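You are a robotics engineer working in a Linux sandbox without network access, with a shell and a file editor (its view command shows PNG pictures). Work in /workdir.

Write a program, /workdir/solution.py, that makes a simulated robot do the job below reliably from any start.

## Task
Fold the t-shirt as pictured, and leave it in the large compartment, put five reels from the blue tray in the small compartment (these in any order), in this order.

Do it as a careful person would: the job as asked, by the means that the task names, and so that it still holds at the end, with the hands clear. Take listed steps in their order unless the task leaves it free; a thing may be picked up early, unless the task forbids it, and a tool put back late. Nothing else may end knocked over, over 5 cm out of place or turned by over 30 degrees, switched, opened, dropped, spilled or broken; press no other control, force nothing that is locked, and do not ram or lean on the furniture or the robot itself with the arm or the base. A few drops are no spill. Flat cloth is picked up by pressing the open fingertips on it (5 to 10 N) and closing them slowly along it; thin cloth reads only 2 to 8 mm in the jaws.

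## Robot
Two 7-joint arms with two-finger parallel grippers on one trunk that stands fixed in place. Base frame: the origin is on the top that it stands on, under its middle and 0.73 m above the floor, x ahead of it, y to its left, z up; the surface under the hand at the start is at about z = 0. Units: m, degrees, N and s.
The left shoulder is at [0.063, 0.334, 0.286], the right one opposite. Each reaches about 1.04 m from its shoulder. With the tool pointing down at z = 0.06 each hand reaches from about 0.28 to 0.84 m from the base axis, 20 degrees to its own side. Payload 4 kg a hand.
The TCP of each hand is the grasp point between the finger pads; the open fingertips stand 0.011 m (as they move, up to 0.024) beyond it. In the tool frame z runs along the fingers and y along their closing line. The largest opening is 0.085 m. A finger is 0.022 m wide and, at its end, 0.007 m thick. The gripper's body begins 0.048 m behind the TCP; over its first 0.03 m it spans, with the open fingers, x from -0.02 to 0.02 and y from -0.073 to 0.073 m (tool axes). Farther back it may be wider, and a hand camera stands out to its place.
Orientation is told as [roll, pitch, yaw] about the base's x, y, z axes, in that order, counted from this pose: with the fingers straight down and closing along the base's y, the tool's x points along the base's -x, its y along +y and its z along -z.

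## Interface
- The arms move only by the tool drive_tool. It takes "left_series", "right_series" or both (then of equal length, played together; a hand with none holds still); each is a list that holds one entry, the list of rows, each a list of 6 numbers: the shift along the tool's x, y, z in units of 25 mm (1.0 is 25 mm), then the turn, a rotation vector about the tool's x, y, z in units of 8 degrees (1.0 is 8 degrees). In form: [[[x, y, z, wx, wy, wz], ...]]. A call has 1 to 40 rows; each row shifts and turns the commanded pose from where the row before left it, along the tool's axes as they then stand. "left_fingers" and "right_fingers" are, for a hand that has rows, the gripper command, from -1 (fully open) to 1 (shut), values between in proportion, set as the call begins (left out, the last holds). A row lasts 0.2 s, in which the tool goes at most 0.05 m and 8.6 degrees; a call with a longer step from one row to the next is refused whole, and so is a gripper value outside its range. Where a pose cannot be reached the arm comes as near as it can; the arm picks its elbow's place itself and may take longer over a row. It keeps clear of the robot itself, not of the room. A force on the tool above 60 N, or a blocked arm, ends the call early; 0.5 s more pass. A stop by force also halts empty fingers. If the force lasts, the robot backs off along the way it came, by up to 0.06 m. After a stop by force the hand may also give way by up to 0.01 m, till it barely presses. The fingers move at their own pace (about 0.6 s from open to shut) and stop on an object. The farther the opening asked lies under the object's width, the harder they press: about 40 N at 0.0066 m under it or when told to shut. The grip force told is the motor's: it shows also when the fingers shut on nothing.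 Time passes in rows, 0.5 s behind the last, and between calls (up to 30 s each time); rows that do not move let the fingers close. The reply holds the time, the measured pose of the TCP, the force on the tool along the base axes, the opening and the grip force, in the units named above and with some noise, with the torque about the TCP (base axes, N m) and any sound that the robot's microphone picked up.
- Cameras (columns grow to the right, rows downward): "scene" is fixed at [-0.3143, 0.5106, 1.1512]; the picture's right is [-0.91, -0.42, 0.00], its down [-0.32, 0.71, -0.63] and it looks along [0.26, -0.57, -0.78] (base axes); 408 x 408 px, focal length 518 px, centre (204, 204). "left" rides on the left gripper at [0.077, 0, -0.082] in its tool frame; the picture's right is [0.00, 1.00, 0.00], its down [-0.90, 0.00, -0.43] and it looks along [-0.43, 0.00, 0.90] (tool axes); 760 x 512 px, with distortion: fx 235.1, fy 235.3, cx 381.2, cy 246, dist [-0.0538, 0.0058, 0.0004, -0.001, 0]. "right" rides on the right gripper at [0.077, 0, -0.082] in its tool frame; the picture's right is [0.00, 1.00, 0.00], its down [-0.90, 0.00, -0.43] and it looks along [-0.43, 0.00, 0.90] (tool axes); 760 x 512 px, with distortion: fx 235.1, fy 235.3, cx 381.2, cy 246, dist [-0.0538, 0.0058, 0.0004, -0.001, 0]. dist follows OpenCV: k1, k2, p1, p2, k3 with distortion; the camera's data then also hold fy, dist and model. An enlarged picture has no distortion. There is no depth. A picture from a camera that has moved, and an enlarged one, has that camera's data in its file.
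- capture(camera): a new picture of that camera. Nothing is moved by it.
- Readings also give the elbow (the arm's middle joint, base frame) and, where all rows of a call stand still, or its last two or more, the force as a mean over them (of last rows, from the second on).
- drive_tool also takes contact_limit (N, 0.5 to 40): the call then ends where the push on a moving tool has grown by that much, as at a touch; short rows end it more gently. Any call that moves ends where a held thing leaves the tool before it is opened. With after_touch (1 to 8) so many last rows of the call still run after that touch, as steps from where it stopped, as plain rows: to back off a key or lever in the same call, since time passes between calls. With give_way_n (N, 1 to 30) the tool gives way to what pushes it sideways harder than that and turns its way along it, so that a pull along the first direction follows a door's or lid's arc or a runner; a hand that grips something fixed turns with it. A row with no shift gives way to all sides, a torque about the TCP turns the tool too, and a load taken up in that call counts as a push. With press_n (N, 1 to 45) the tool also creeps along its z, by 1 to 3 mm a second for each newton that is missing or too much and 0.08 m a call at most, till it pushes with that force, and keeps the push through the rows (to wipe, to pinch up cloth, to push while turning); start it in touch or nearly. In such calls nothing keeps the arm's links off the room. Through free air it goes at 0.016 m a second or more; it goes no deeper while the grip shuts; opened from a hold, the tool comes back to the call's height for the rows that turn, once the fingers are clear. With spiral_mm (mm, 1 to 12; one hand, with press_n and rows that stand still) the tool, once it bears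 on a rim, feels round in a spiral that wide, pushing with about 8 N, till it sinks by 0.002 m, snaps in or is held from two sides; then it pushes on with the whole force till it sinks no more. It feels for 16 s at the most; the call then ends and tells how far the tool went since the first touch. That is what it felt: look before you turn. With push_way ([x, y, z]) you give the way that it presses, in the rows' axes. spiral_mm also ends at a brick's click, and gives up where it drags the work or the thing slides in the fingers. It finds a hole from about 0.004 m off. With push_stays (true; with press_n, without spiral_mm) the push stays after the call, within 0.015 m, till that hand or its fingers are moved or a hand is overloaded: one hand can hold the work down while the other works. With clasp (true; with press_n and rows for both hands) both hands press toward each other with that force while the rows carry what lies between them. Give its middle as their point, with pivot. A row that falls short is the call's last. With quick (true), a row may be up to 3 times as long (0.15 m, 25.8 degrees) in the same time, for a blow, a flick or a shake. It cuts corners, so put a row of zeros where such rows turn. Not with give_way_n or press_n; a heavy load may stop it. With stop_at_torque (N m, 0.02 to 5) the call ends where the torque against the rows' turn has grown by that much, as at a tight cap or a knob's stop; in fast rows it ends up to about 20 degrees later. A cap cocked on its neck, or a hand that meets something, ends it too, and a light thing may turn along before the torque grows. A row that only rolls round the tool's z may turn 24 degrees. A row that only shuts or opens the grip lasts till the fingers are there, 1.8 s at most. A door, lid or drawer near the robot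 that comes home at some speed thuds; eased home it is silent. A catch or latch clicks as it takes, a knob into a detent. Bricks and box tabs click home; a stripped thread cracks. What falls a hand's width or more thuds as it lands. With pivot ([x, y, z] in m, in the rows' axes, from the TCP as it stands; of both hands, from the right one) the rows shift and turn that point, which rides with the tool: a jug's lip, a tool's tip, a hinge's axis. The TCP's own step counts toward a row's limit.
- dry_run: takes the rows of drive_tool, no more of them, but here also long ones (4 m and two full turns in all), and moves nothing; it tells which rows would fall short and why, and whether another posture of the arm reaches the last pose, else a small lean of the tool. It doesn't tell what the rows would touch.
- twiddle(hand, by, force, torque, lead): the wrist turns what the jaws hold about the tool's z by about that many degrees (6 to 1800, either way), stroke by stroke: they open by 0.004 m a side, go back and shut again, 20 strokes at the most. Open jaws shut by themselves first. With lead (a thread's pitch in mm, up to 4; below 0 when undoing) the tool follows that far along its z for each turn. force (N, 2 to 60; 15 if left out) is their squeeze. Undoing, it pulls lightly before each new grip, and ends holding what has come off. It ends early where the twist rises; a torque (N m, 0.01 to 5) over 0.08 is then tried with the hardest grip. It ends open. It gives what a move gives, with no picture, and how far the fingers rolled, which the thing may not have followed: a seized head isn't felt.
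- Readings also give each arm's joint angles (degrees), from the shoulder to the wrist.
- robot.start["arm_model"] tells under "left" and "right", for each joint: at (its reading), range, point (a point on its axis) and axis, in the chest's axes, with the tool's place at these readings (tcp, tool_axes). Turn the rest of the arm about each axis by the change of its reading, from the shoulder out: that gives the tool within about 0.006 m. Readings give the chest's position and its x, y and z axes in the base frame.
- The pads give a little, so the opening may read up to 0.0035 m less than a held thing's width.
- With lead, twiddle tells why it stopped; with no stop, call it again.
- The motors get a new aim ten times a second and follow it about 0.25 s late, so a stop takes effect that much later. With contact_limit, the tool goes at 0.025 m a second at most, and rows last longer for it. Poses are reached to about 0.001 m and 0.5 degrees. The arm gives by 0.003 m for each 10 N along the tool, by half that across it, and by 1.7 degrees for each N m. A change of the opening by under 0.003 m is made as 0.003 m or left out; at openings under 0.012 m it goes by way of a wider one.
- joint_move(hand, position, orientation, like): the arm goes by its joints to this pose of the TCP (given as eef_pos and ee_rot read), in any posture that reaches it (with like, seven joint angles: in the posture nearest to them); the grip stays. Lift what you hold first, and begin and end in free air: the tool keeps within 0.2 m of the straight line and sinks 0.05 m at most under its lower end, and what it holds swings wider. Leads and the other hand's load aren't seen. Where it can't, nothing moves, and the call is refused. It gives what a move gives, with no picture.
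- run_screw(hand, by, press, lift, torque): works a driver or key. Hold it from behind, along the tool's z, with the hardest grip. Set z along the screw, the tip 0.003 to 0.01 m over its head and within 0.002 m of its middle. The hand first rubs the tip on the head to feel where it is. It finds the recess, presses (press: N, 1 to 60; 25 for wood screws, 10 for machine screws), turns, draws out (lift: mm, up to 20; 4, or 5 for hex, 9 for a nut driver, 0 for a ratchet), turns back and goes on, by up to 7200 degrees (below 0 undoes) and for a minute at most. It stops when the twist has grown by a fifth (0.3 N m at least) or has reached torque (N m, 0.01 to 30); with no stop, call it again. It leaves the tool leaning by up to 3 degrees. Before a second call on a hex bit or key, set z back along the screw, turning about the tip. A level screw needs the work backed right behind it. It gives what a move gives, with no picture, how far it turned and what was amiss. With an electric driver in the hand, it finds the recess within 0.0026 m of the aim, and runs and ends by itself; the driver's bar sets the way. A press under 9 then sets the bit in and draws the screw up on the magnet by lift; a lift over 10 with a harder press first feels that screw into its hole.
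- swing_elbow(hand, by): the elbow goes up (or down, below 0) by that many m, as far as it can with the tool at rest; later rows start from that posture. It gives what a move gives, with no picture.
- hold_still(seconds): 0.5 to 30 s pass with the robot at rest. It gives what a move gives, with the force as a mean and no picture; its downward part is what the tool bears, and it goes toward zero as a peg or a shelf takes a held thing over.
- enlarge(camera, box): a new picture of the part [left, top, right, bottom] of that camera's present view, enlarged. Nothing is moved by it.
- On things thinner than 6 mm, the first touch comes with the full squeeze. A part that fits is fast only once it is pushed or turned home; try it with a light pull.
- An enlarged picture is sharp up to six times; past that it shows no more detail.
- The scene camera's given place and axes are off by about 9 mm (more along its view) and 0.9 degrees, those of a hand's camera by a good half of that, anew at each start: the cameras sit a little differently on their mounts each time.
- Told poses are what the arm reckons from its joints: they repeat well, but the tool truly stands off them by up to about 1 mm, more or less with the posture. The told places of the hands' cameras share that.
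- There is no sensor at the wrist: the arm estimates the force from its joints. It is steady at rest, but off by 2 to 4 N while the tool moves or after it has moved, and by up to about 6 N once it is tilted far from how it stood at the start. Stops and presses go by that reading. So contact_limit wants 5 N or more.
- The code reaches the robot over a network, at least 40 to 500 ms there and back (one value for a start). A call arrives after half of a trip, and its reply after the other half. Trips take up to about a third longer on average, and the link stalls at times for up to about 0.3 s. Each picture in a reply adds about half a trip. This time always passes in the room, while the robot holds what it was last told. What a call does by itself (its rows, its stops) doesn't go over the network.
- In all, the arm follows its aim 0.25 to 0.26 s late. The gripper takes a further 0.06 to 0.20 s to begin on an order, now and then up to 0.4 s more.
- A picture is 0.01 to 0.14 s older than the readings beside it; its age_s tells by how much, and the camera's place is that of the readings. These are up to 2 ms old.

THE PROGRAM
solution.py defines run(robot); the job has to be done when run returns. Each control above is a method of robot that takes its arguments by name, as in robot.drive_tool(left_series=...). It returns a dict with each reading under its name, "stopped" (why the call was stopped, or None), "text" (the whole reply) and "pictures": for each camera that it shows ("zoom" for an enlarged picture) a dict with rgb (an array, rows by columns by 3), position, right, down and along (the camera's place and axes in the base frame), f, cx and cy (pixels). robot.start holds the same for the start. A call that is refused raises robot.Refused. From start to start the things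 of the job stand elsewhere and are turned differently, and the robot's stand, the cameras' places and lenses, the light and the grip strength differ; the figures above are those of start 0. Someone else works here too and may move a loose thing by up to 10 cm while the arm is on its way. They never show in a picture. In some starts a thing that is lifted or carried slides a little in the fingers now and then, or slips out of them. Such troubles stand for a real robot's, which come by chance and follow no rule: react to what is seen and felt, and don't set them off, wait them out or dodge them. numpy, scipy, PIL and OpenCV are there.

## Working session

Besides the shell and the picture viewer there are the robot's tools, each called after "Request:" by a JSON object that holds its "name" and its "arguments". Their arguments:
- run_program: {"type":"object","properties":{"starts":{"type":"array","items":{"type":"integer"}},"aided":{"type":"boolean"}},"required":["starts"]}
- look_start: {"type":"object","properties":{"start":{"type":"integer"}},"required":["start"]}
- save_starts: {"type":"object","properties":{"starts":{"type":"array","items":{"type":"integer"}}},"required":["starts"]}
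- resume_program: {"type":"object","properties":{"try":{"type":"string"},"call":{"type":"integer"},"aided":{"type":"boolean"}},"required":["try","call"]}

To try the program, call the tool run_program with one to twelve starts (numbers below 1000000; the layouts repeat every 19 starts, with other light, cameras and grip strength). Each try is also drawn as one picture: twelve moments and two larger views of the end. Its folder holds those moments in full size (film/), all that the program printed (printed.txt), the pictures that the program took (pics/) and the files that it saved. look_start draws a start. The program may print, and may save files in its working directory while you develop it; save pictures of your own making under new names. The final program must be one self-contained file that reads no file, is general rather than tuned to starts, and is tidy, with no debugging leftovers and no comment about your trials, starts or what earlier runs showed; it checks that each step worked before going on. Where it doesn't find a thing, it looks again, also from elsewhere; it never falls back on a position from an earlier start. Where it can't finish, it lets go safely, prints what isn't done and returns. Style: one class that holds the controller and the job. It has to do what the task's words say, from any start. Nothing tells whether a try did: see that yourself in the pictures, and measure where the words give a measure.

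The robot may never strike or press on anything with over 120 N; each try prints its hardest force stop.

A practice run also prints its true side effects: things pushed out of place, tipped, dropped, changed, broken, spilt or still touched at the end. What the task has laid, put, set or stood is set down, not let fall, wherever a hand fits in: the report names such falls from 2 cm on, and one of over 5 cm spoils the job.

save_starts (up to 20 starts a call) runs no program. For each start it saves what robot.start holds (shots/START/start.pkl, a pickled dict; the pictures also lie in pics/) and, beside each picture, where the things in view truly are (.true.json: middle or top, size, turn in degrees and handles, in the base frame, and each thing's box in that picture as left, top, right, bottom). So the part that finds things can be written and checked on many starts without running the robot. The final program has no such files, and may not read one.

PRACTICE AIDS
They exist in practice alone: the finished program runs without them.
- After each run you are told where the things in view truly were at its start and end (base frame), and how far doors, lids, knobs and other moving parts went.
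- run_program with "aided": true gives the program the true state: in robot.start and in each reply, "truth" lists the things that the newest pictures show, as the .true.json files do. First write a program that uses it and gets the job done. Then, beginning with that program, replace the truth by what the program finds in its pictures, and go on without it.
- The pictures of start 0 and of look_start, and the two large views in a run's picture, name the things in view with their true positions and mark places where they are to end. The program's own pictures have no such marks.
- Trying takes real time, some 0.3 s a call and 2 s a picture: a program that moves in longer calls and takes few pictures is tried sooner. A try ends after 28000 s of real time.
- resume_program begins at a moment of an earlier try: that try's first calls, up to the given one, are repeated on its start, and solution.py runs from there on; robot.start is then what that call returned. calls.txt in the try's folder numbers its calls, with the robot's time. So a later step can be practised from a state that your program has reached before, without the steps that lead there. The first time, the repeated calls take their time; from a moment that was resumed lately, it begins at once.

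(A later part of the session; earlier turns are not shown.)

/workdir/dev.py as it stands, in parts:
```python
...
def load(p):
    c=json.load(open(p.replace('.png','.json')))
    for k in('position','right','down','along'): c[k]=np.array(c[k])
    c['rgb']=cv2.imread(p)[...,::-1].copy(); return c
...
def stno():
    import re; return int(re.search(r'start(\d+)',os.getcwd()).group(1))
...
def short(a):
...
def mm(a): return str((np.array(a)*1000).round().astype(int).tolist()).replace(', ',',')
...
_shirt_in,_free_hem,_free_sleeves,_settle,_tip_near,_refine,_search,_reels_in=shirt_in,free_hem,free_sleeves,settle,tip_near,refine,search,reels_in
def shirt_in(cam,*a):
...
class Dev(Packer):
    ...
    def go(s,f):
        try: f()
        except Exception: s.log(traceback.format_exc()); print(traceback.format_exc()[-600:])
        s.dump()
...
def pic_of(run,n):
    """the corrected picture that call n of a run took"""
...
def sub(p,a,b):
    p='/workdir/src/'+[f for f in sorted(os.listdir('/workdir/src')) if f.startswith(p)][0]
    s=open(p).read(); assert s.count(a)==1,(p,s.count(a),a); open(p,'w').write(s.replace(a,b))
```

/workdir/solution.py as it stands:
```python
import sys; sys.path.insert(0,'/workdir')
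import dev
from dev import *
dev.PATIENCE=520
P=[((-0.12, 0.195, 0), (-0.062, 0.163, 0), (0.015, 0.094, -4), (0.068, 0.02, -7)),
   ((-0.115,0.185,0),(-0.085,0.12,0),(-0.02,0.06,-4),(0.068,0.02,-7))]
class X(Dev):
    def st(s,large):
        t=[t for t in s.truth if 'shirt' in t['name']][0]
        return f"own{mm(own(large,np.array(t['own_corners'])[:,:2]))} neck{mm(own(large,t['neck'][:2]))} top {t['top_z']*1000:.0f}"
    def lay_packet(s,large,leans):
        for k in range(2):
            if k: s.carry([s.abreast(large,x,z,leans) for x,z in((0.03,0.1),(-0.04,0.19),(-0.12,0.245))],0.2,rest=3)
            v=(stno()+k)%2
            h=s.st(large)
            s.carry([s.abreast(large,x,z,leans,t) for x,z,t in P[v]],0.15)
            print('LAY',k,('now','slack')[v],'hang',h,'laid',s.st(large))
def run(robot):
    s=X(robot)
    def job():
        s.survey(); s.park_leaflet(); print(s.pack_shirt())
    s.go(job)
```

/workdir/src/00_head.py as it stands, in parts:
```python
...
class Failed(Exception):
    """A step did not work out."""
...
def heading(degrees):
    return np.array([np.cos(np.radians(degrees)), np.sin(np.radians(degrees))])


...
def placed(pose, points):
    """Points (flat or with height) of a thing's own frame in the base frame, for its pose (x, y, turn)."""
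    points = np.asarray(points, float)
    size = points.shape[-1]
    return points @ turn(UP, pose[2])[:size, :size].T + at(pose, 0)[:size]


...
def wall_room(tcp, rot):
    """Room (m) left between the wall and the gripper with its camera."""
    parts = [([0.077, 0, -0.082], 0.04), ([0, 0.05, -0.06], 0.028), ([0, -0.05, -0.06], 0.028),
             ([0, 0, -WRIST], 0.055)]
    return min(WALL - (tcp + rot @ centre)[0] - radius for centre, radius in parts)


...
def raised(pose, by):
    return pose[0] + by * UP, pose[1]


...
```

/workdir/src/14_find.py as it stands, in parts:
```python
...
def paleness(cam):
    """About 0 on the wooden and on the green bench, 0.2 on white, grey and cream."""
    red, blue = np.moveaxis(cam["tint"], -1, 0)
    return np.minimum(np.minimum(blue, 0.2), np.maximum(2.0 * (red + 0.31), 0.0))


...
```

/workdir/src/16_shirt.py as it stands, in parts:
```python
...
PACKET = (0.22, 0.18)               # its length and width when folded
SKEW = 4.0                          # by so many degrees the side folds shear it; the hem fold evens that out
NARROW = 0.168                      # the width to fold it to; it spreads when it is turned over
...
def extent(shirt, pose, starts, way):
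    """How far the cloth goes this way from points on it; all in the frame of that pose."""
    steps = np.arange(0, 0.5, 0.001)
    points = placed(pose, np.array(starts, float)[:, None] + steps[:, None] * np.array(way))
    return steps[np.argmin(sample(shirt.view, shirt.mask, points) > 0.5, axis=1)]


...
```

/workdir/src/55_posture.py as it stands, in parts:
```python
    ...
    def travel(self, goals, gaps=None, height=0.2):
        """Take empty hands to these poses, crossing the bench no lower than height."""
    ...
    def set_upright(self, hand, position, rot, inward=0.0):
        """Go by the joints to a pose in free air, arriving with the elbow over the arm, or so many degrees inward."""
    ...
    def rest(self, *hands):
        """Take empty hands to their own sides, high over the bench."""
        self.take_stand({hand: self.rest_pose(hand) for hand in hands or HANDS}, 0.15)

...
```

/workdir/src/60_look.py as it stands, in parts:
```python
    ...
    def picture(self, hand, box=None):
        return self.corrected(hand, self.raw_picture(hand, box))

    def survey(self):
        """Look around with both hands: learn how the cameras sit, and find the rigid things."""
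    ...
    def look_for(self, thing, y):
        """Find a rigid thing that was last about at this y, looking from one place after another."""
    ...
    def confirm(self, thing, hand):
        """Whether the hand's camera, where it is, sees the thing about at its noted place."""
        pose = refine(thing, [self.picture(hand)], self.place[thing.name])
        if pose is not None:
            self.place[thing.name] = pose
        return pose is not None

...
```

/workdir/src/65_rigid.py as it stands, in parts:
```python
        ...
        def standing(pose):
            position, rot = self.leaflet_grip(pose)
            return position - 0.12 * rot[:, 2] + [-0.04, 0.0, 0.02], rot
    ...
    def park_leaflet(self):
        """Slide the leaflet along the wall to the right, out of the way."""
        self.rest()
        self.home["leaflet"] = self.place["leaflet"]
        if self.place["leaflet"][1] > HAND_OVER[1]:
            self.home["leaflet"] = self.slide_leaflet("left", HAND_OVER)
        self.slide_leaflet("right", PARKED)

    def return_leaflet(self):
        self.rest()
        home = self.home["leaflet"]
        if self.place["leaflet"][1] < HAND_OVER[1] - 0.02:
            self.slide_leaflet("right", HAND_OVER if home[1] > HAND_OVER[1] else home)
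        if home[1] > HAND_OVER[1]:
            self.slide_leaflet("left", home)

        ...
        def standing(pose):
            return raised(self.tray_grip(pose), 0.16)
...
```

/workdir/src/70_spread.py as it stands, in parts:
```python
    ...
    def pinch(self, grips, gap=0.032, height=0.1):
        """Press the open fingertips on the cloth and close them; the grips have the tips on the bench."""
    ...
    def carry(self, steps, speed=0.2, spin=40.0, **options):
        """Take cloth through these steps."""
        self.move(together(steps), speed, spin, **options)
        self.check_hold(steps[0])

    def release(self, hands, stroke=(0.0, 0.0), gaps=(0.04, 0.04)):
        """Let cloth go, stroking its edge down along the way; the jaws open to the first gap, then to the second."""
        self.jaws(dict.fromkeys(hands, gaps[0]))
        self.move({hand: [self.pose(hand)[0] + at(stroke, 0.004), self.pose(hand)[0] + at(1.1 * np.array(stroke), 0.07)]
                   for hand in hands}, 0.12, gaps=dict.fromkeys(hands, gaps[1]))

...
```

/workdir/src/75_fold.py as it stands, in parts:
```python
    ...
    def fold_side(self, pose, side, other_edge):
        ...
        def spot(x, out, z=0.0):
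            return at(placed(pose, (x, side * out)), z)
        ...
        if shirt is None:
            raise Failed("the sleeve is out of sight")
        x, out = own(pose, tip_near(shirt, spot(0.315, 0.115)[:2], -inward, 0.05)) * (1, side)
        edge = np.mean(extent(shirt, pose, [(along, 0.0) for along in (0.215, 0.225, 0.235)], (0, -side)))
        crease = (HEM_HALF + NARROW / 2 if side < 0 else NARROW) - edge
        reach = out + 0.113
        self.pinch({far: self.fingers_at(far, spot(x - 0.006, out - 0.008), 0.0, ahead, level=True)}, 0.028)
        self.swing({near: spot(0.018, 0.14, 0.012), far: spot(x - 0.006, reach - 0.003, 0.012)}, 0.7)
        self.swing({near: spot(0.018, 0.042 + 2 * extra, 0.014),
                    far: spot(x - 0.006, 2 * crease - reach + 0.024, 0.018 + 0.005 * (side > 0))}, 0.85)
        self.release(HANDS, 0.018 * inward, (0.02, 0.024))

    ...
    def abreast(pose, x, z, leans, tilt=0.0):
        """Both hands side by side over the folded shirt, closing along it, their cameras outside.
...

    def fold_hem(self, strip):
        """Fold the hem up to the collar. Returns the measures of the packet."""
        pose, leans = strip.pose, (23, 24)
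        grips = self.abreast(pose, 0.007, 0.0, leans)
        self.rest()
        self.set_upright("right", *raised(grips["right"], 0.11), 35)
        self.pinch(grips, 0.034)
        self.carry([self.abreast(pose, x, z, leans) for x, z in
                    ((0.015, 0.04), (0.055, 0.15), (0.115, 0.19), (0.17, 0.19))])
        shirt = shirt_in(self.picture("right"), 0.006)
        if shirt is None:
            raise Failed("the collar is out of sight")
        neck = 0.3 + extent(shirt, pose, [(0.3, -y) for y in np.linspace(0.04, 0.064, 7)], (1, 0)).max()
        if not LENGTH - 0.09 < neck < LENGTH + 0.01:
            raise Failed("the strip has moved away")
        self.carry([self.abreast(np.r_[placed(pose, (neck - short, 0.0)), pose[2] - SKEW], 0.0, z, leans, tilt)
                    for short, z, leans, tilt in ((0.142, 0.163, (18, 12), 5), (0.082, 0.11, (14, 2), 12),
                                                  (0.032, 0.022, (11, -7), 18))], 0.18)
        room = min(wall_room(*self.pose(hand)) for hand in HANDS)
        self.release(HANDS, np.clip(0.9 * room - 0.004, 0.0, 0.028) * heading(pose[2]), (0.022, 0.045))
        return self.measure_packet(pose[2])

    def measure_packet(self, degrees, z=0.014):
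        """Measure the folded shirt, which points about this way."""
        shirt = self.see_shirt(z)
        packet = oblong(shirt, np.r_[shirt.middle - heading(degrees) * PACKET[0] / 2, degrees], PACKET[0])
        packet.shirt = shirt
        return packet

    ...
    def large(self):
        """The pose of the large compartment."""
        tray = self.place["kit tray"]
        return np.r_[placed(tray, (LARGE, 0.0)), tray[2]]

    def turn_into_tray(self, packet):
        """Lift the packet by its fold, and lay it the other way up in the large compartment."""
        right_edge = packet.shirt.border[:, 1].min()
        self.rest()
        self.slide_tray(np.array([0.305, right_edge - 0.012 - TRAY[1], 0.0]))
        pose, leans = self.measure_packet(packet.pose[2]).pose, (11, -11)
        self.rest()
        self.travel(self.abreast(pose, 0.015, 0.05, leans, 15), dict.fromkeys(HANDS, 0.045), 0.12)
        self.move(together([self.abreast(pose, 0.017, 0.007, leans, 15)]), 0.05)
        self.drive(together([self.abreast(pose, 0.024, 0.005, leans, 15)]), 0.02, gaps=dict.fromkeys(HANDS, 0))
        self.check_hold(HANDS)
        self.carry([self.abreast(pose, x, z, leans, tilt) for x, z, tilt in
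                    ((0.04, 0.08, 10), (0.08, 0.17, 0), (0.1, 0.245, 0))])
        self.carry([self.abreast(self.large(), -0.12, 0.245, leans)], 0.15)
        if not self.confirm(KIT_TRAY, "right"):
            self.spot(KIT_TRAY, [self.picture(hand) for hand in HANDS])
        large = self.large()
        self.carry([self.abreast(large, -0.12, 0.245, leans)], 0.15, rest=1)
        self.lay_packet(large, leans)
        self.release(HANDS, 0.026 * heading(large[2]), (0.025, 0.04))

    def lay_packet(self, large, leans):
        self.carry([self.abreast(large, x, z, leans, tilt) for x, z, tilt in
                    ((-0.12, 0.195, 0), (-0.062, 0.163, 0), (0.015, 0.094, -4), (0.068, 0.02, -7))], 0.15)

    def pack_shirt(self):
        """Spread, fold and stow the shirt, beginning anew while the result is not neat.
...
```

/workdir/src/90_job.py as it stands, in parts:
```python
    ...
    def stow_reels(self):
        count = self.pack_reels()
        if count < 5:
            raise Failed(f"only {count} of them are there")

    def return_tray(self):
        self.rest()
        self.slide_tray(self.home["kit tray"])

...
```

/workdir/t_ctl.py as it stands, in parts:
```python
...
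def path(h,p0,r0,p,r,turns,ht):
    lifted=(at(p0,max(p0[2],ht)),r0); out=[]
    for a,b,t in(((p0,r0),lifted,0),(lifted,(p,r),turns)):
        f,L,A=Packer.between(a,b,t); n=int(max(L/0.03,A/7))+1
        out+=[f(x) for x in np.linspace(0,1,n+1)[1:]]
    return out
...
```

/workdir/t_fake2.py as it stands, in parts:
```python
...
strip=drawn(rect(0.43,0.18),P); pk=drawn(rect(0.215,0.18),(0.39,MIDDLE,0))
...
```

```bash
cd /workdir && cat > t_lf3.py <<'E'
from dev import *
import dev
D=pickle.load(open('w/refs.pkl','rb'))
def old(cam):
    red, blue = np.moveaxis(cam["tint"], -1, 0)
    return np.minimum(np.minimum(blue, 0.2), np.maximum(2.0 * (red + 0.31), 0.0))
def new(cam):
    red, blue = np.moveaxis(cam["tint"], -1, 0)
    return np.minimum(np.minimum(blue, 0.2), np.maximum(red + 1.6 * blue, 0.0))
res=[]
for run,n,name,g,t in D:
    cam=pic_of(run,n); row=[]
    for f in(old,new):
        dev.paleness=f
        r=dev._refine(LEAFLET if name=='leaflet' else KIT_TRAY,[cam],g)
        row+=[np.nan]*3 if r is None else list((r-t)*(1000,1000,1))
    res.append(row)
    if not np.all(np.abs(row)<(8,8,2)*2): print(run,n,name,short(t),'guess off',mm((g-t)[:2]),np.round(row,1))
res=np.array(res); k=np.array([d[2]=='leaflet' for d in D])
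for m in(k,~k): print(m.sum(),np.isnan(res[m]).sum(0),np.nanmean(res[m],0).round(1),np.nanstd(res[m],0).round(1))
E
time python t_lf3.py; sed -n 1,60p t_find.py
```

```text
025_start31 226 leaflet [0.408,-0.232,5.000] guess off [-2,-1] [nan nan nan nan nan nan]
025_start31 228 leaflet [0.408,-0.232,5.000] guess off [-2,-1] [nan nan nan nan nan nan]
025_start37 230 leaflet [0.406,-0.123,-1.000] guess off [-3,-2] [nan nan nan nan nan nan]
025_start37 232 leaflet [0.406,-0.123,-1.000] guess off [-3,-2] [nan nan nan nan nan nan]
025_start37 239 leaflet [0.406,-0.123,-1.000] guess off [-1,-4] [nan nan nan nan nan nan]
025_start37 245 leaflet [0.406,-0.123,-1.000] guess off [-1,-4] [nan nan nan nan nan nan]
025_start37 251 leaflet [0.406,-0.123,-1.000] guess off [-1,-4] [nan nan nan nan nan nan]
025_start39 234 leaflet [0.451,-0.540,1.000] guess off [-4,2] [nan nan nan nan nan nan]
025_start39 236 leaflet [0.451,-0.540,1.000] guess off [-4,2] [nan nan nan nan nan nan]
025_start39 242 leaflet [0.451,-0.540,1.000] guess off [0,-1] [nan nan nan nan nan nan]
025_start39 248 leaflet [0.451,-0.540,1.000] guess off [-1,0] [nan nan nan nan nan nan]
025_start39 254 leaflet [0.451,-0.540,1.000] guess off [-1,-1] [nan nan nan nan nan nan]
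025_start42 234 leaflet [0.451,-0.541,0.000] guess off [-3,1] [nan nan nan nan nan nan]
025_start42 236 leaflet [0.451,-0.541,0.000] guess off [-3,1] [nan nan nan nan nan nan]
025_start42 242 leaflet [0.451,-0.541,0.000] guess off [0,-3] [nan nan nan nan nan nan]
025_start42 248 leaflet [0.451,-0.541,0.000] guess off [0,-3] [nan nan nan nan nan nan]
025_start42 254 leaflet [0.451,-0.541,0.000] guess off [0,-3] [nan nan nan nan nan nan]
026_start43 319 leaflet [0.394,-0.307,5.000] guess off [-2,0] [nan nan nan nan nan nan]
026_start43 321 leaflet [0.394,-0.307,5.000] guess off [-2,0] [nan nan nan nan nan nan]
026_start43 331 leaflet [0.394,-0.307,5.000] guess off [-2,-2] [nan nan nan nan nan nan]
026_start43 340 leaflet [0.394,-0.307,5.000] guess off [-2,-2] [nan nan nan nan nan nan]
026_start43 349 leaflet [0.394,-0.307,5.000] guess off [-3,-2] [nan nan nan nan nan nan]
026_start45 287 leaflet [0.450,-0.541,0.000] guess off [-2,1] [nan nan nan nan nan nan]
026_start45 289 leaflet [0.450,-0.541,0.000] guess off [-2,1] [nan nan nan nan nan nan]
026_start45 295 leaflet [0.450,-0.541,0.000] guess off [0,-2] [nan nan nan nan nan nan]
026_start45 301 leaflet [0.450,-0.541,0.000] guess off [0,-2] [nan nan nan nan nan nan]
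026_start45 307 leaflet [0.450,-0.541,0.000] guess off [0,-2] [nan nan nan nan nan nan]
026_start46 308 leaflet [0.356,-0.178,4.000] guess off [-3,0] [nan nan nan nan nan nan]
026_start46 310 leaflet [0.356,-0.178,4.000] guess off [-3,0] [nan nan nan nan nan nan]
026_start46 317 leaflet [0.356,-0.178,4.000] guess off [-1,-4] [nan nan nan nan nan nan]
026_start46 323 leaflet [0.356,-0.178,4.000] guess off [0,-4] [nan nan nan nan nan nan]
026_start46 329 leaflet [0.356,-0.178,4.000] guess off [-1,-3] [nan nan nan nan nan nan]
026_start48 324 leaflet [0.409,-0.216,4.000] guess off [-2,3] [nan nan nan nan nan nan]
026_start48 326 leaflet [0.409,-0.216,4.000] guess off [-2,3] [nan nan nan nan nan nan]
026_start48 333 leaflet [0.409,-0.216,4.000] guess off [2,-4] [nan nan nan nan nan nan]
026_start48 339 leaflet [0.409,-0.216,4.000] guess off [1,-4] [nan nan nan nan nan nan]
026_start48 345 leaflet [0.409,-0.216,4.000] guess off [2,-4] [nan nan nan nan nan nan]
026_start49 293 leaflet [0.391,-0.166,4.000] guess off [-3,0] [nan nan nan nan nan nan]
026_start49 295 leaflet [0.391,-0.166,4.000] guess off [-3,0] [nan nan nan nan nan nan]
026_start49 302 leaflet [0.391,-0.166,4.000] guess off [-1,-3] [nan nan nan nan nan nan]
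026_start49 308 leaflet [0.391,-0.166,4.000] guess off [-1,-3] [nan nan nan nan nan nan]
026_start49 314 leaflet [0.391,-0.166,4.000] guess off [-1,-3] [nan nan nan nan nan nan]
026_start50 304 leaflet [0.406,-0.234,5.000] guess off [-2,0] [nan nan nan nan nan nan]
026_start50 306 leaflet [0.406,-0.234,5.000] guess off [-2,0] [nan nan nan nan nan nan]
026_start50 313 leaflet [0.406,-0.234,5.000] guess off [0,-5] [nan nan nan nan nan nan]
026_start50 319 leaflet [0.406,-0.234,5.000] guess off [0,-5] [nan nan nan nan nan nan]
026_start50 325 leaflet [0.406,-0.234,5.000] guess off [0,-4] [nan nan nan nan nan nan]
026_start51 295 leaflet [0.413,-0.180,-1.000] guess off [-3,0] [nan nan nan nan nan nan]
026_start51 297 leaflet [0.413,-0.180,-1.000] guess off [-3,0] [nan nan nan nan nan nan]
026_start51 304 leaflet [0.413,-0.180,-1.000] guess off [-2,-4] [nan nan nan nan nan nan]
026_start51 310 leaflet [0.413,-0.180,-1.000] guess off [-2,-4] [nan nan nan nan nan nan]
026_start51 316 leaflet [0.413,-0.180,-1.000] guess off [-1,-5] [nan nan nan nan nan nan]
026_start52 294 leaflet [0.374,-0.244,2.000] guess off [-2,-4] [nan nan nan nan nan nan]
026_start52 296 leaflet [0.374,-0.244,2.000] guess off [-2,-4] [nan nan nan nan nan nan]
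026_start52 303 leaflet [0.374,-0.244,2.000] guess off [-1,-6] [nan nan nan nan nan nan]
026_start52 309 leaflet [0.374,-0.244,2.000] guess off [-1,-7] [nan nan nan nan nan nan]
026_start52 315 leaflet [0.374,-0.244,2.000] guess off [-1,-7] [nan nan nan nan nan nan]
026_start53 290 leaflet [0.415,-0.286,5.000] guess off [-3,-3] [nan nan nan nan nan nan]
026_start53 292 leaflet [0.415,-0.286,5.000] guess off [-3,-3] [nan nan nan nan nan nan]
026_start53 302 leaflet [0.415,-0.286,5.000] guess off [0,-4] [nan nan nan nan nan nan]
026_start53 311 leaflet [0.415,-0.286,5.000] guess off [0,-4] [nan nan nan nan nan nan]
026_start53 320 leaflet [0.415,-0.286,5.000] guess off [0,-3] [nan nan nan nan nan nan]
028_start67 341 leaflet [0.410,-0.213,5.000] guess off [-2,0] [nan nan nan nan nan nan]
028_start67 343 leaflet [0.410,-0.213,5.000] guess off [-2,0] [nan nan nan nan nan nan]
028_start67 350 leaflet [0.410,-0.213,5.000] guess off [-4,-3] [nan nan nan nan nan nan]
028_start67 356 leaflet [0.410,-0.213,5.000] guess off [-4,-3] [nan nan nan nan nan nan]
028_start67 362 leaflet [0.410,-0.213,5.000] guess off [-4,-3] [nan nan nan nan nan nan]
031_start82 40 leaflet [0.454,-0.972,1.000] guess off [-4,1] [12.2  0.2  0.  -5.   0.4 -0.2]
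031_start82 42 leaflet [0.454,-0.972,1.000] guess off [12,0] [ nan  nan  nan -5.8  0.4 -0.3]
031_start82 49 leaflet [0.454,-0.972,1.000] guess off [-4,2] [ nan  nan  nan -5.   0.2 -0.2]
031_start82 55 leaflet [0.454,-0.972,1.000] guess off [-4,2] [ nan  nan  nan -5.2  0.4 -0.3]
031_start82 61 leaflet [0.454,-0.972,1.000] guess off [-3,2] [ nan  nan  nan -5.  -0.2 -0.2]
031_start84 40 leaflet [0.453,-0.971,1.000] guess off [-4,1] [-8.1 -0.4 -0.7 -6.2 -0.9 -0.5]
412 [71 71 71 67 67 67] [-3.6 -0.7 -0.  -3.3 -0.8  0. ] [1.5 1.2 0.3 1.3 1.2 0.3]
22 [0 0 0 0 0 0] [ 0.4 -0.4  0.1  0.3 -0.4  0.2] [1.2 1.  0.3 1.2 1.  0.3]
from t_rect import *
def prep(P):
    for h,c in P: c['free']=free_of_gripper(c)
    wood={h:np.median([wood_colour(c) for k,c in P if k==h],axis=0) for h in HANDS}
    for h,c in P: c['wood']=wood[h]; c['tint']=chroma(c['rgb'],0.7)-wood[h]
    return [c for h,c in P]
E=lambda q,T: None if q is None else ((q-T)*[1000,1000,1]).round(1).tolist()
if __name__=='__main__':
  for st in cal:
    C=prep(pics(st)); t0=time.time()
    t=truth0('leaflet',st); a=t['yaw']+90; T=np.r_[np.array(t['centre'][:2])-0.0965*heading(a),a]
    p,sc=search(LEAFLET,C[-2:])
    print(st,'L',round(sc,2),[E(refine(LEAFLET,cs,p),T) for cs in (C[-2:],C[2:4],C[-2:-1],C[-1:])],[(round(s,2),E(q,T)) for c in C[-2:] for q,s in [search(LEAFLET,[c])]])
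    t=truth0('kit tray',st)
    if t:
      T=np.r_[t['centre'][:2],t['yaw']+90]; p,sc=search(KIT_TRAY,[C[-1]])
      print('   T',round(sc,2),[E(refine(KIT_TRAY,cs,p),T) for cs in (C[-1:],C[3:4],C[5:6])],'green',np.nanmedian(lookup(C[-1],C[-1]['tint'][...,0],[[0.4,-0.9,0],[0.5,-0.85,0],[0.45,-1,0]])).round(2),np.nanmedian(lookup(C[-1],C[-1]['tint'][...,1],[[0.4,-0.9,0],[0.5,-0.85,0],[0.45,-1,0]])).round(2),'tray',lookup(C[-1],C[-1]['tint'][...,0],[placed(T,[0.1,0,0])]).round(2),lookup(C[-1],C[-1]['tint'][...,1],[placed(T,[0.1,0,0])]).round(2),'leaf',lookup(C[-1],C[-1]['tint'][...,0],[placed(refine(LEAFLET,C[-2:],search(LEAFLET,C[-2:])[0]),on_panel(-0.195,0.02))]).round(2))
    R=np.array([t['centre'][:2] for t in json.load(open(f'shots/{st}/pics/000_scene.true.json'))['things'] if t['name']=='reel'])
    print('   R',len(R),[[round(np.linalg.norm(R-r,axis=1).min()*1000) for r in reels_in(C[k],(0,0.6,-0.4,0.38))] for k in(2,4,8,12)],f'{time.time()-t0:.1f}s')
real	1m4.772s
user	1m3.649s
sys	0m1.774s
```

```bash
cd /workdir && python t_find.py > w/f_old.txt 2>&1; python - <<'E'
from dev import sub
sub('14',"np.maximum(2.0 * (red + 0.31), 0.0))","np.maximum(red + 1.6 * blue, 0.0))")
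sub('65','''        for _ in range(4):
            before = self.place[thing.name]
            self.travel({hand: standing(before)}, {hand: gap}, height)
            if not self.confirm(thing, hand):
                self.look_for(thing, before[1])
            elif np.linalg.norm(self.place[thing.name][:2] - before[:2]) < 0.03:
                return self.place[thing.name]
''','''        sightings = 0
        for _ in range(5):
            before = self.place[thing.name]
            self.travel({hand: standing(before)}, {hand: gap}, height)
            sure = self.confirm(thing, hand) or sightings == 2
            if not sure:
                self.look_for(thing, before[1])
            stayed = np.linalg.norm(self.place[thing.name][:2] - before[:2]) < 0.03
            if sure and stayed:
                return self.place[thing.name]
            sightings = sightings + 1 if stayed else 0
''')
E
python t_find.py > w/f_new.txt 2>&1; paste <(grep -v '   R' w/f_old.txt | cut -c1-95) <(grep -v '   R' w/f_new.txt | cut -c1-95); cat w/leaf.py; grep -n -A14 '> fold_hem' runs/029_start68/log.txt | cut -c1-170;  grep -n -B1 -A16 '^neck' runs/029_start68/log.txt | cut -c1-170
```

```text
0 L 0.89 [[0.3, -0.9, -0.3], [1.5, -1.4, -0.5], [0.1, -0.7, -0.3], [0.7, -1.0, -0.4]] [(np.floa	0 L 0.89 [[0.3, -0.9, -0.3], [1.5, -1.4, -0.5], [0.1, -0.6, -0.3], [0.7, -1.0, -0.4]] [(np.floa
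   T 0.76 [[1.7, 2.1, 0.0], [2.0, 0.7, 0.3], [1.3, 1.3, 0.2]] green -0.27 0.19 tray [-0.15] [0.	   T 0.77 [[-85.9, 782.0, 0.3], None, None] green -0.27 0.19 tray [-0.15] [0.24] leaf [-0.14]
1 L 0.94 [[-0.6, -0.8, -0.3], [1.2, -1.4, -0.3], [-0.8, -0.7, -0.4], [-0.5, -0.8, -0.2]] [(np.f	1 L 0.94 [[-0.6, -0.8, -0.3], [1.2, -1.3, -0.3], [-0.8, -0.7, -0.4], [-0.5, -0.8, -0.2]] [(np.f
   T 0.9 [[-0.6, 0.7, -0.7], [-0.1, -0.1, -0.6], [0.0, 0.5, -0.6]] green -0.27 0.17 tray [-0.16	   T 0.9 [[-0.7, 0.8, -0.7], [-0.1, -0.0, -0.7], [0.1, 0.6, -0.6]] green -0.27 0.17 tray [-0.16
3 L 0.95 [[-1.6, 0.1, -0.6], [-0.1, -1.0, -0.4], [-0.7, 0.8, -0.5], [-2.0, -0.7, -0.5]] [(np.fl	3 L 0.95 [[-1.6, 0.1, -0.6], [-0.1, -1.1, -0.4], [-0.7, 0.8, -0.5], [-2.0, -0.7, -0.5]] [(np.fl
   T 0.9 [[-1.1, 1.7, -0.0], [-0.4, -0.9, 0.4], [-1.2, -0.4, 0.5]] green -0.27 0.19 tray [-0.18	   T 0.9 [[-1.1, 2.0, -0.0], [-0.3, -1.1, 0.4], [-1.2, -0.5, 0.5]] green -0.27 0.19 tray [-0.18
4 L 0.91 [[0.2, -1.2, 0.6], [1.1, -1.5, 0.6], [0.2, -0.9, 0.5], [0.4, -1.6, 0.6]] [(np.float64(	4 L 0.91 [[0.3, -1.1, 0.6], [1.1, -1.6, 0.6], [0.2, -0.7, 0.5], [0.4, -1.6, 0.6]] [(np.float64(
   T 0.89 [[0.7, 1.2, -0.3], [1.4, 0.8, -0.1], [0.9, 0.7, 0.0]] green -0.29 0.19 tray [-0.15] [	   T 0.89 [[0.6, 1.2, -0.4], [1.6, 0.7, -0.2], [1.1, 0.7, 0.1]] green -0.29 0.19 tray [-0.15] [
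7 L 0.89 [[-1.3, -0.7, -0.0], [-0.1, -1.3, -0.1], [-1.7, 0.4, -0.2], [-0.7, -1.8, 0.2]] [(np.fl	7 L 0.89 [[-1.3, -0.4, -0.0], [-0.2, -1.0, -0.1], [-1.7, 0.5, -0.2], [-0.7, -1.8, 0.2]] [(np.fl
   T 0.89 [[2.0, -0.5, -0.1], [1.8, -1.1, 0.0], [1.2, -1.4, 0.1]] green -0.26 0.18 tray [-0.15]	   T 0.89 [[2.3, -0.3, -0.1], [1.9, -1.1, 0.1], [1.4, -1.4, 0.2]] green -0.26 0.18 tray [-0.15]
8 L 0.92 [[-0.0, -0.9, -0.0], [0.4, -1.6, -0.1], [-0.7, -0.2, -0.2], [2.0, -1.3, 0.0]] [(np.flo	8 L 0.92 [[0.0, -1.0, -0.0], [0.5, -1.6, -0.0], [-0.7, -0.2, -0.2], [2.0, -1.4, 0.0]] [(np.floa
   T 0.9 [[1.8, -0.2, 0.2], [2.4, -1.0, 0.4], [1.6, -1.4, 0.7]] green -0.27 0.17 tray [-0.14] [	   T 0.9 [[2.2, 0.2, 0.3], [2.8, -0.5, 0.4], [1.8, -1.3, 0.7]] green -0.27 0.17 tray [-0.14] [0
9 L 0.94 [[0.2, 0.6, 0.2], [1.6, 0.4, 0.2], [1.7, 0.3, 0.1], [-0.3, 0.7, 0.3]] [(np.float64(0.9	9 L 0.94 [[0.2, 0.5, 0.2], [1.6, 0.4, 0.2], [1.7, 0.3, 0.1], [-0.3, 0.6, 0.3]] [(np.float64(0.9
   T 0.8 [[1.3, 3.0, -0.3], [2.3, 2.0, -0.1], [2.3, 1.9, 0.0]] green -0.27 0.17 tray [-0.14] [0	   T 0.8 [[1.3, 3.1, -0.4], [2.8, 2.1, 0.0], [2.4, 2.0, 0.1]] green -0.27 0.17 tray [-0.14] [0.
10 L 0.95 [[0.4, -1.8, 0.4], [1.4, -2.6, 0.3], [-0.1, -1.2, 0.3], [1.1, -2.4, 0.5]] [(np.float6	10 L 0.95 [[0.4, -1.8, 0.4], [1.4, -2.7, 0.3], [-0.1, -1.2, 0.3], [1.1, -2.4, 0.5]] [(np.float6
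   T 0.79 [[2.6, 0.5, 0.2], [2.8, -0.9, 0.4], [1.9, -0.7, 0.4]] green -0.27 0.19 tray [-0.16] [	   T 0.79 [[2.5, 0.5, 0.2], [2.9, -0.7, 0.4], [2.0, -0.6, 0.4]] green -0.27 0.19 tray [-0.16] [
12 L 0.91 [[0.2, -0.6, 0.5], [1.5, -2.2, 0.5], [-0.2, 0.2, 0.5], [0.8, -2.0, 0.5]] [(np.float64	12 L 0.91 [[0.3, -1.2, 0.5], [1.5, -2.3, 0.5], [-0.2, 0.1, 0.5], [0.9, -2.2, 0.5]] [(np.float64
   T 0.89 [[1.4, 0.2, -0.3], [1.5, -0.9, -0.2], [0.8, -1.4, -0.1]] green -0.27 0.16 tray [-0.15	   T 0.89 [[1.3, 0.6, -0.3], [1.4, -0.6, -0.2], [0.8, -1.4, -0.1]] green -0.27 0.16 tray [-0.15
15 L 0.95 [[-1.0, -0.7, 0.2], [-0.2, -0.8, 0.1], [-1.3, -0.1, 0.1], [-0.4, -1.0, 0.2]] [(np.flo	15 L 0.95 [[-0.9, -0.7, 0.2], [-0.2, -0.8, 0.1], [-1.3, -0.3, 0.1], [-0.3, -1.0, 0.2]] [(np.flo
   T 0.8 [None, None, None] green -0.3 0.15 tray [-0.16] [0.21] leaf [-0.16]	   T 0.8 [None, None, None] green -0.3 0.15 tray [-0.16] [0.21] leaf [-0.16]
17 L 0.91 [[-1.0, -0.6, 0.1], [0.4, -1.4, 0.2], [-1.3, 0.1, 0.0], [-0.6, -1.3, 0.1]] [(np.float	17 L 0.91 [[-1.0, -0.8, 0.1], [0.4, -1.6, 0.2], [-1.3, -0.0, 0.0], [-0.6, -1.5, 0.1]] [(np.floa
   T 0.9 [[1.5, 0.3, -0.2], [1.9, -1.1, 0.0], [0.9, -0.7, 0.1]] green -0.28 0.17 tray [-0.15] [	   T 0.9 [[1.3, 0.6, -0.2], [1.8, -1.1, 0.0], [0.8, -0.5, 0.1]] green -0.28 0.17 tray [-0.15] [
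18 L 0.91 [[-1.0, 1.5, -0.4], [-0.0, 0.6, -0.3], [1.6, 2.6, -0.6], [-1.5, 1.1, -0.3]] [(np.floa	18 L 0.91 [[-1.0, 1.5, -0.4], [-0.1, 0.4, -0.3], [1.5, 2.6, -0.6], [-1.5, 1.1, -0.3]] [(np.floa
   T 0.89 [[2.2, 0.7, 0.1], [2.7, -0.4, 0.3], [2.1, -0.2, 0.3]] green -0.28 0.18 tray [-0.15] [	   T 0.89 [[2.1, 1.3, 0.1], [2.9, -0.5, 0.3], [2.2, 0.0, 0.3]] green -0.28 0.18 tray [-0.15] [0
import sys; sys.path.insert(0,'/workdir')
from lib import *
out=[]
for f in ['runs/003_start0/pics/007_zoom.png','runs/003_start0/pics/003_left.png','runs/003_start0/pics/001_zoom.png']:
    c=load(f)
    yaw=np.radians(-86); ex=np.array([np.cos(yaw),np.sin(yaw),0]); ey=np.array([-np.sin(yaw),np.cos(yaw),0])
    foot=np.array([0.509,-0.284,0.001])-ey*0.0955
    up=ey*np.sin(np.radians(27))+np.array([0,0,np.cos(np.radians(27))])
    V,U=np.meshgrid(np.arange(0.32,-0.02,-0.0005),np.arange(-0.23,0.23,0.0005),indexing='ij')
    uv=project(c,foot+U[...,None]*ex+V[...,None]*up).astype(np.float32)
    out.append(cv2.remap(c['rgb'],uv[...,0],uv[...,1],cv2.INTER_CUBIC))
save('w/o.png',np.hstack(out[:2]))
5:> fold_hem
6-#122 302s/7 l [450,281,300] [0,0,-180] F[0,-2,0] g84.8 q[19,12,15,93,-3,74,-3] 
7-> set_upright @122 302s right [0.176,-0.200,0.132] <(3, 3)> 35
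8-#123 311s/17 rJ [178,-199,132] [0,24,90] F[1,1,1] g24.0 q[103,21,48,134,-3,51,-141] 
9-> pinch @123 311s {left:([0.177,-0.066,0.022],<(3, 3)>),right:([0.176,-0.200,0.022],<(3, 3)>)} 0.034
10-#124 315s/22 l [177,-66,52] [0,-23,-90] F[1,0,0] g34.0 q[43,37,-32,133,-52,-12,-103] 
11-#124 315s/22 r [175,-200,53] [0,24,90] F[2,0,0] g34.0 q[93,36,38,138,-15,34,-133] 
12-#125 317s/30 l [177,-67,28] [0,-23,-90] F[-1,0,7] g34.4 q[40,43,-36,133,-46,-19,-105] 
13-#125 317s/30 r [176,-200,28] [0,24,89] F[1,-2,14] g34.8 q[90,40,34,138,-19,29,-130] 
14-   S top 43 own [[167,-169,14],[176,-106,10],[481,-183,13],[460,-134,22]] neck [588,-148,2] open 0.49
15-#126 322s/71 l [178,-68,29] [0,-23,-90] F[2,-1,8] g3.2 q[40,43,-36,133,-47,-19,-105] 
16-#126 322s/71 r [177,-199,29] [-1,24,89] F[5,1,16] g6.4 q[90,40,34,138,-18,29,-131] 
17-   S top 43 own [[166,-169,21],[165,-98,11],[470,-178,13],[450,-129,22]] neck [581,-145,2] open 0.49
18-#127 326s/92 l [270,-67,208] [0,-22,-90] F[-1,-3,-2] g2.7 q[65,14,15,115,-31,37,-117] 
19-#127 326s/92 r [270,-201,207] [1,24,90] F[0,-1,-1] g4.8 q[94,17,56,119,4,66,-130] 
24-   shirt s129.jpg mid[361,-164] area 0.048 print 0.00
25:neck 0.34199999999999997
26-#130 330s/120 l [464,-72,44] [18,-11,-94] F[-1,-1,2] g2.7 q[59,43,18,103,-27,15,-111] 
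27-#130 330s/120 r [464,-213,45] [-18,-7,92] F[1,0,-1] g4.8 q[7,33,-8,130,-40,-3,-61] 
28-   S top 52 own [[468,-172,52],[466,-103,24],[399,-179,10],[383,-131,20]] neck [506,-146,2] open 0.24
29-#131 332s/131 l [464,-72,44] [18,-11,-94] F[0,0,1] g22.0 q[59,43,18,103,-27,15,-111] 
30-#131 332s/131 r [464,-212,45] [-18,-7,92] F[2,0,0] g21.6 q[7,33,-9,130,-40,-3,-61] 
31-   S top 49 own [[467,-170,46],[469,-99,31],[398,-179,10],[381,-132,19]] neck [505,-146,2] open 0.24
32-#132 334s/145 l [495,-72,114] [18,-11,-94] F[0,-1,0] g44.8 q[60,38,24,96,-24,28,-112] 
33-#132 334s/145 r [494,-212,114] [-18,-7,92] F[1,0,-2] g44.4 q[24,24,15,122,-35,17,-68] 
34-   S top 41 own [[508,-165,6],[499,-96,25],[398,-179,10],[382,-132,19]] neck [506,-147,2] open 0.24
35-> measure_packet @132 334s [0.281,-0.143,-0.262]
36-#133 337s/149 l [450,280,301] [0,0,180] F[0,1,0] g44.8 q[-31,19,-53,92,15,75,-23] 
37-#133 337s/149 r [449,-551,301] [0,0,180] F[1,-1,0] g44.8 q[-57,25,-42,82,16,78,14] 
38->> set_upright @133 337s left [0.450,0.280,0.300] <(3, 3)>
39-#134 340s/152 lJ [450,280,300] [0,0,180] F[1,-1,0] g44.8 q[1,13,-7,93,1,74,-9] 
40->> set_upright @134 340s right [0.450,-0.550,0.300] <(3, 3)>
41-#135 343s/155 rJ [450,-550,300] [0,0,-180] F[-1,0,1] g44.8 q[-29,19,0,83,0,76,29] 
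```

```bash
cd /workdir && python - <<'E'
from dev import sub
sub('14','''    """About 0 on the wooden and on the green bench, 0.2 on white, grey and cream."""''','''    """About 0 on the wooden bench, the green bench and the blue tray, 0.2 on white, grey and cream."""''')
sub('14',"np.maximum(red + 1.6 * blue, 0.0))","np.maximum(np.minimum(red + 1.6 * blue, 2.0 * red + 0.62), 0.0))")
s=open('src/75_fold.py').read()
a=s.index('    def fold_hem'); b=s.index('    def measure_packet')
s=s[:a]+'''    def fold_hem(self, strip):
        """Fold the hem up to the collar. Returns the measures of the packet.

        The hem is laid a little beyond it, as the grip that turns the packet over draws it back.
        """
        pose = strip.pose

        def hands_at(x, z, leans=(23, 24), tilt=0.0):
            return self.abreast(np.r_[placed(pose, (x, 0.0)), pose[2] - SKEW], 0.0, z, leans, tilt)
        grips = hands_at(0.008, 0.0)
        self.rest()
        self.set_upright("right", *raised(grips["right"], 0.11), 35)
        self.pinch(grips, 0.034)
        self.carry([hands_at(0.015, 0.04), hands_at(0.055, 0.175), hands_at(0.1, 0.19), hands_at(0.15, 0.19)])
        shirt = shirt_in(self.picture("right"), 0.006)
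        if shirt is None:
            raise Failed("the collar is out of sight")
        neck = 0.28 + extent(shirt, pose, [(0.28, -y) for y in np.linspace(0.04, 0.064, 7)], (1, 0)).max()
        if not LENGTH - 0.1 < neck < LENGTH + 0.01:
            raise Failed("the strip has moved away")
        end = min(neck - 0.015, 0.575 - pose[0])
        self.carry([hands_at(end - 0.115, 0.168, (18, 12), 5), hands_at(end - 0.052, 0.113, (14, 2), 12),
                    hands_at(end, 0.02, (11, -7), 18)], 0.18)
        room = min(wall_room(*self.pose(hand)) for hand in HANDS)
        self.release(HANDS, np.clip(0.9 * room - 0.004, 0.0, 0.028) * heading(pose[2]), (0.022, 0.045))
        return self.measure_packet(pose[2])

'''+s[b:]
open('src/75_fold.py','w').write(s)
sub('16',"SKEW = 4.0 ","SKEW = 3.5 ")
sub('75',"spot(0.018, 0.042 + 2 * extra, 0.014)","spot(0.018 - 0.004 * (side > 0), 0.042 + 2 * extra, 0.014)")
sub('75','''        self.lay_packet(large, leans)
        self.release(HANDS, 0.026 * heading(large[2]), (0.025, 0.04))

    def lay_packet(self, large, leans):
        self.carry([self.abreast(large, x, z, leans, tilt) for x, z, tilt in
                    ((-0.12, 0.195, 0), (-0.062, 0.163, 0), (0.015, 0.094, -4), (0.068, 0.02, -7))], 0.15)
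''','''        self.carry([self.abreast(large, x, z, leans, tilt) for x, z, tilt in
                    ((-0.12, 0.19, 0), (-0.062, 0.158, 0), (0.015, 0.091, -4), (0.068, 0.02, -7))], 0.15)
        self.release(HANDS, 0.026 * heading(large[2]), (0.025, 0.04))
''')
E
python t_find.py > w/f_new.txt 2>&1; grep '   T' w/f_new.txt | cut -c1-80; sed -i 's/^def new(cam):/new=dev.paleness\ndef new_(cam):/' t_lf3.py; python t_lf3.py | grep -v 'nan nan nan nan nan nan'; python t_fake2.py 2>&1 | grep -A8 'fold hem' | cut -c1-220; python w/leaf.py
cat > exp24.py <<'E'
import sys; sys.path.insert(0,'/workdir')
import dev
from dev import *
dev.PATIENCE=520
def run(robot):
    s=Dev(robot)
    def job():
        s.survey(); s.park_leaflet(); print(s.pack_shirt())
        if stno()==82: s.stow_reels(); s.return_tray(); s.return_leaflet()
    s.go(job)
E
cp exp24.py solution.py; rm -rf old/src_032; cp -r src old/src_032
```

```text
   T 0.76 [[1.7, 2.2, 0.0], [2.0, 0.8, 0.3], [1.3, 1.5, 0.2]] green -0.27 0.19 t
   T 0.9 [[-0.7, 0.8, -0.7], [-0.1, -0.0, -0.7], [0.1, 0.6, -0.6]] green -0.27 0
   T 0.9 [[-1.1, 2.0, -0.0], [-0.3, -1.1, 0.4], [-1.2, -0.5, 0.5]] green -0.27 0
   T 0.89 [[0.6, 1.2, -0.4], [1.6, 0.7, -0.2], [1.1, 0.7, 0.1]] green -0.29 0.19
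   T 0.89 [[2.3, -0.3, -0.1], [1.9, -1.1, 0.1], [1.4, -1.4, 0.2]] green -0.26 0.
   T 0.9 [[2.2, 0.2, 0.3], [2.8, -0.5, 0.4], [1.8, -1.3, 0.7]] green -0.27 0.17 
   T 0.8 [[1.3, 3.1, -0.4], [2.8, 2.1, 0.0], [2.4, 2.0, 0.1]] green -0.27 0.17 t
   T 0.79 [[2.5, 0.5, 0.2], [2.9, -0.7, 0.4], [2.0, -0.6, 0.4]] green -0.27 0.19
   T 0.89 [[1.3, 0.6, -0.3], [1.4, -0.6, -0.2], [0.8, -1.4, -0.1]] green -0.27 0
   T 0.8 [None, None, None] green -0.3 0.15 tray [-0.16] [0.21] leaf [-0.16]
   T 0.9 [[1.3, 0.6, -0.2], [1.8, -1.1, 0.0], [0.8, -0.5, 0.1]] green -0.28 0.17
   T 0.89 [[2.1, 1.3, 0.1], [2.9, -0.5, 0.3], [2.2, 0.0, 0.3]] green -0.28 0.18 
031_start82 40 leaflet [0.454,-0.972,1.000] guess off [-4,1] [12.2  0.2  0.  -5.   0.4 -0.2]
031_start82 42 leaflet [0.454,-0.972,1.000] guess off [12,0] [ nan  nan  nan -5.8  0.4 -0.3]
031_start82 49 leaflet [0.454,-0.972,1.000] guess off [-4,2] [ nan  nan  nan -5.   0.2 -0.2]
031_start82 55 leaflet [0.454,-0.972,1.000] guess off [-4,2] [ nan  nan  nan -5.2  0.4 -0.3]
031_start82 61 leaflet [0.454,-0.972,1.000] guess off [-3,2] [ nan  nan  nan -5.  -0.2 -0.2]
031_start84 40 leaflet [0.453,-0.971,1.000] guess off [-4,1] [-8.1 -0.4 -0.7 -6.2 -0.9 -0.5]
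412 [71 71 71 67 67 67] [-3.6 -0.7 -0.  -3.3 -0.8  0. ] [1.5 1.2 0.3 1.3 1.2 0.3]
22 [0 0 0 0 0 0] [ 0.4 -0.4  0.1  0.3 -0.4  0.2] [1.2 1.  0.3 1.2 1.  0.3]
fold hem
  129s
  >>> set_upright @26 44s right [0.450,-0. | #35 63s/1 r [224,-441,269] [0,-11,90] F[0,0,0] g3.0 q[0,-10,39,122,-1, |    !! ['SHORT left q7=-164']
  >>> set_upright @26 44s right [0.450,-0. | #37 64s/1 r [224,-441,269] [0,-11,90] F[0,0,0] g3.0 q[0,-10,39,122,-1, |    !! ['SHORT left q7=-164']
  >>> set_upright @26 44s right [0.450,-0. | #38 67s/1 r [415,-441,44] [7,-11,89] F[0,0,0] g3.0 q[-1,42,32,110,-36, |    !! ['SHORT left q7=-164']
  >>> set_upright @52 85s right [0.450,-0. | #54 91s/1 l [375,-150,390] [0,5,0] F[0,0,0] g85.0 q[44,50,-56,23,39,11 |    !! ['SHORT left q6=117']
  > clear_middle @55 91s  | #57 98s/1 l [375,-150,390] [0,5,0] F[0,0,0] g85.0 q[44,50,-60,23,42,11 |    !! ['SHORT left q6=118']
[ 0.16215454 -0.149997   -0.00176615]
spread 10s
```

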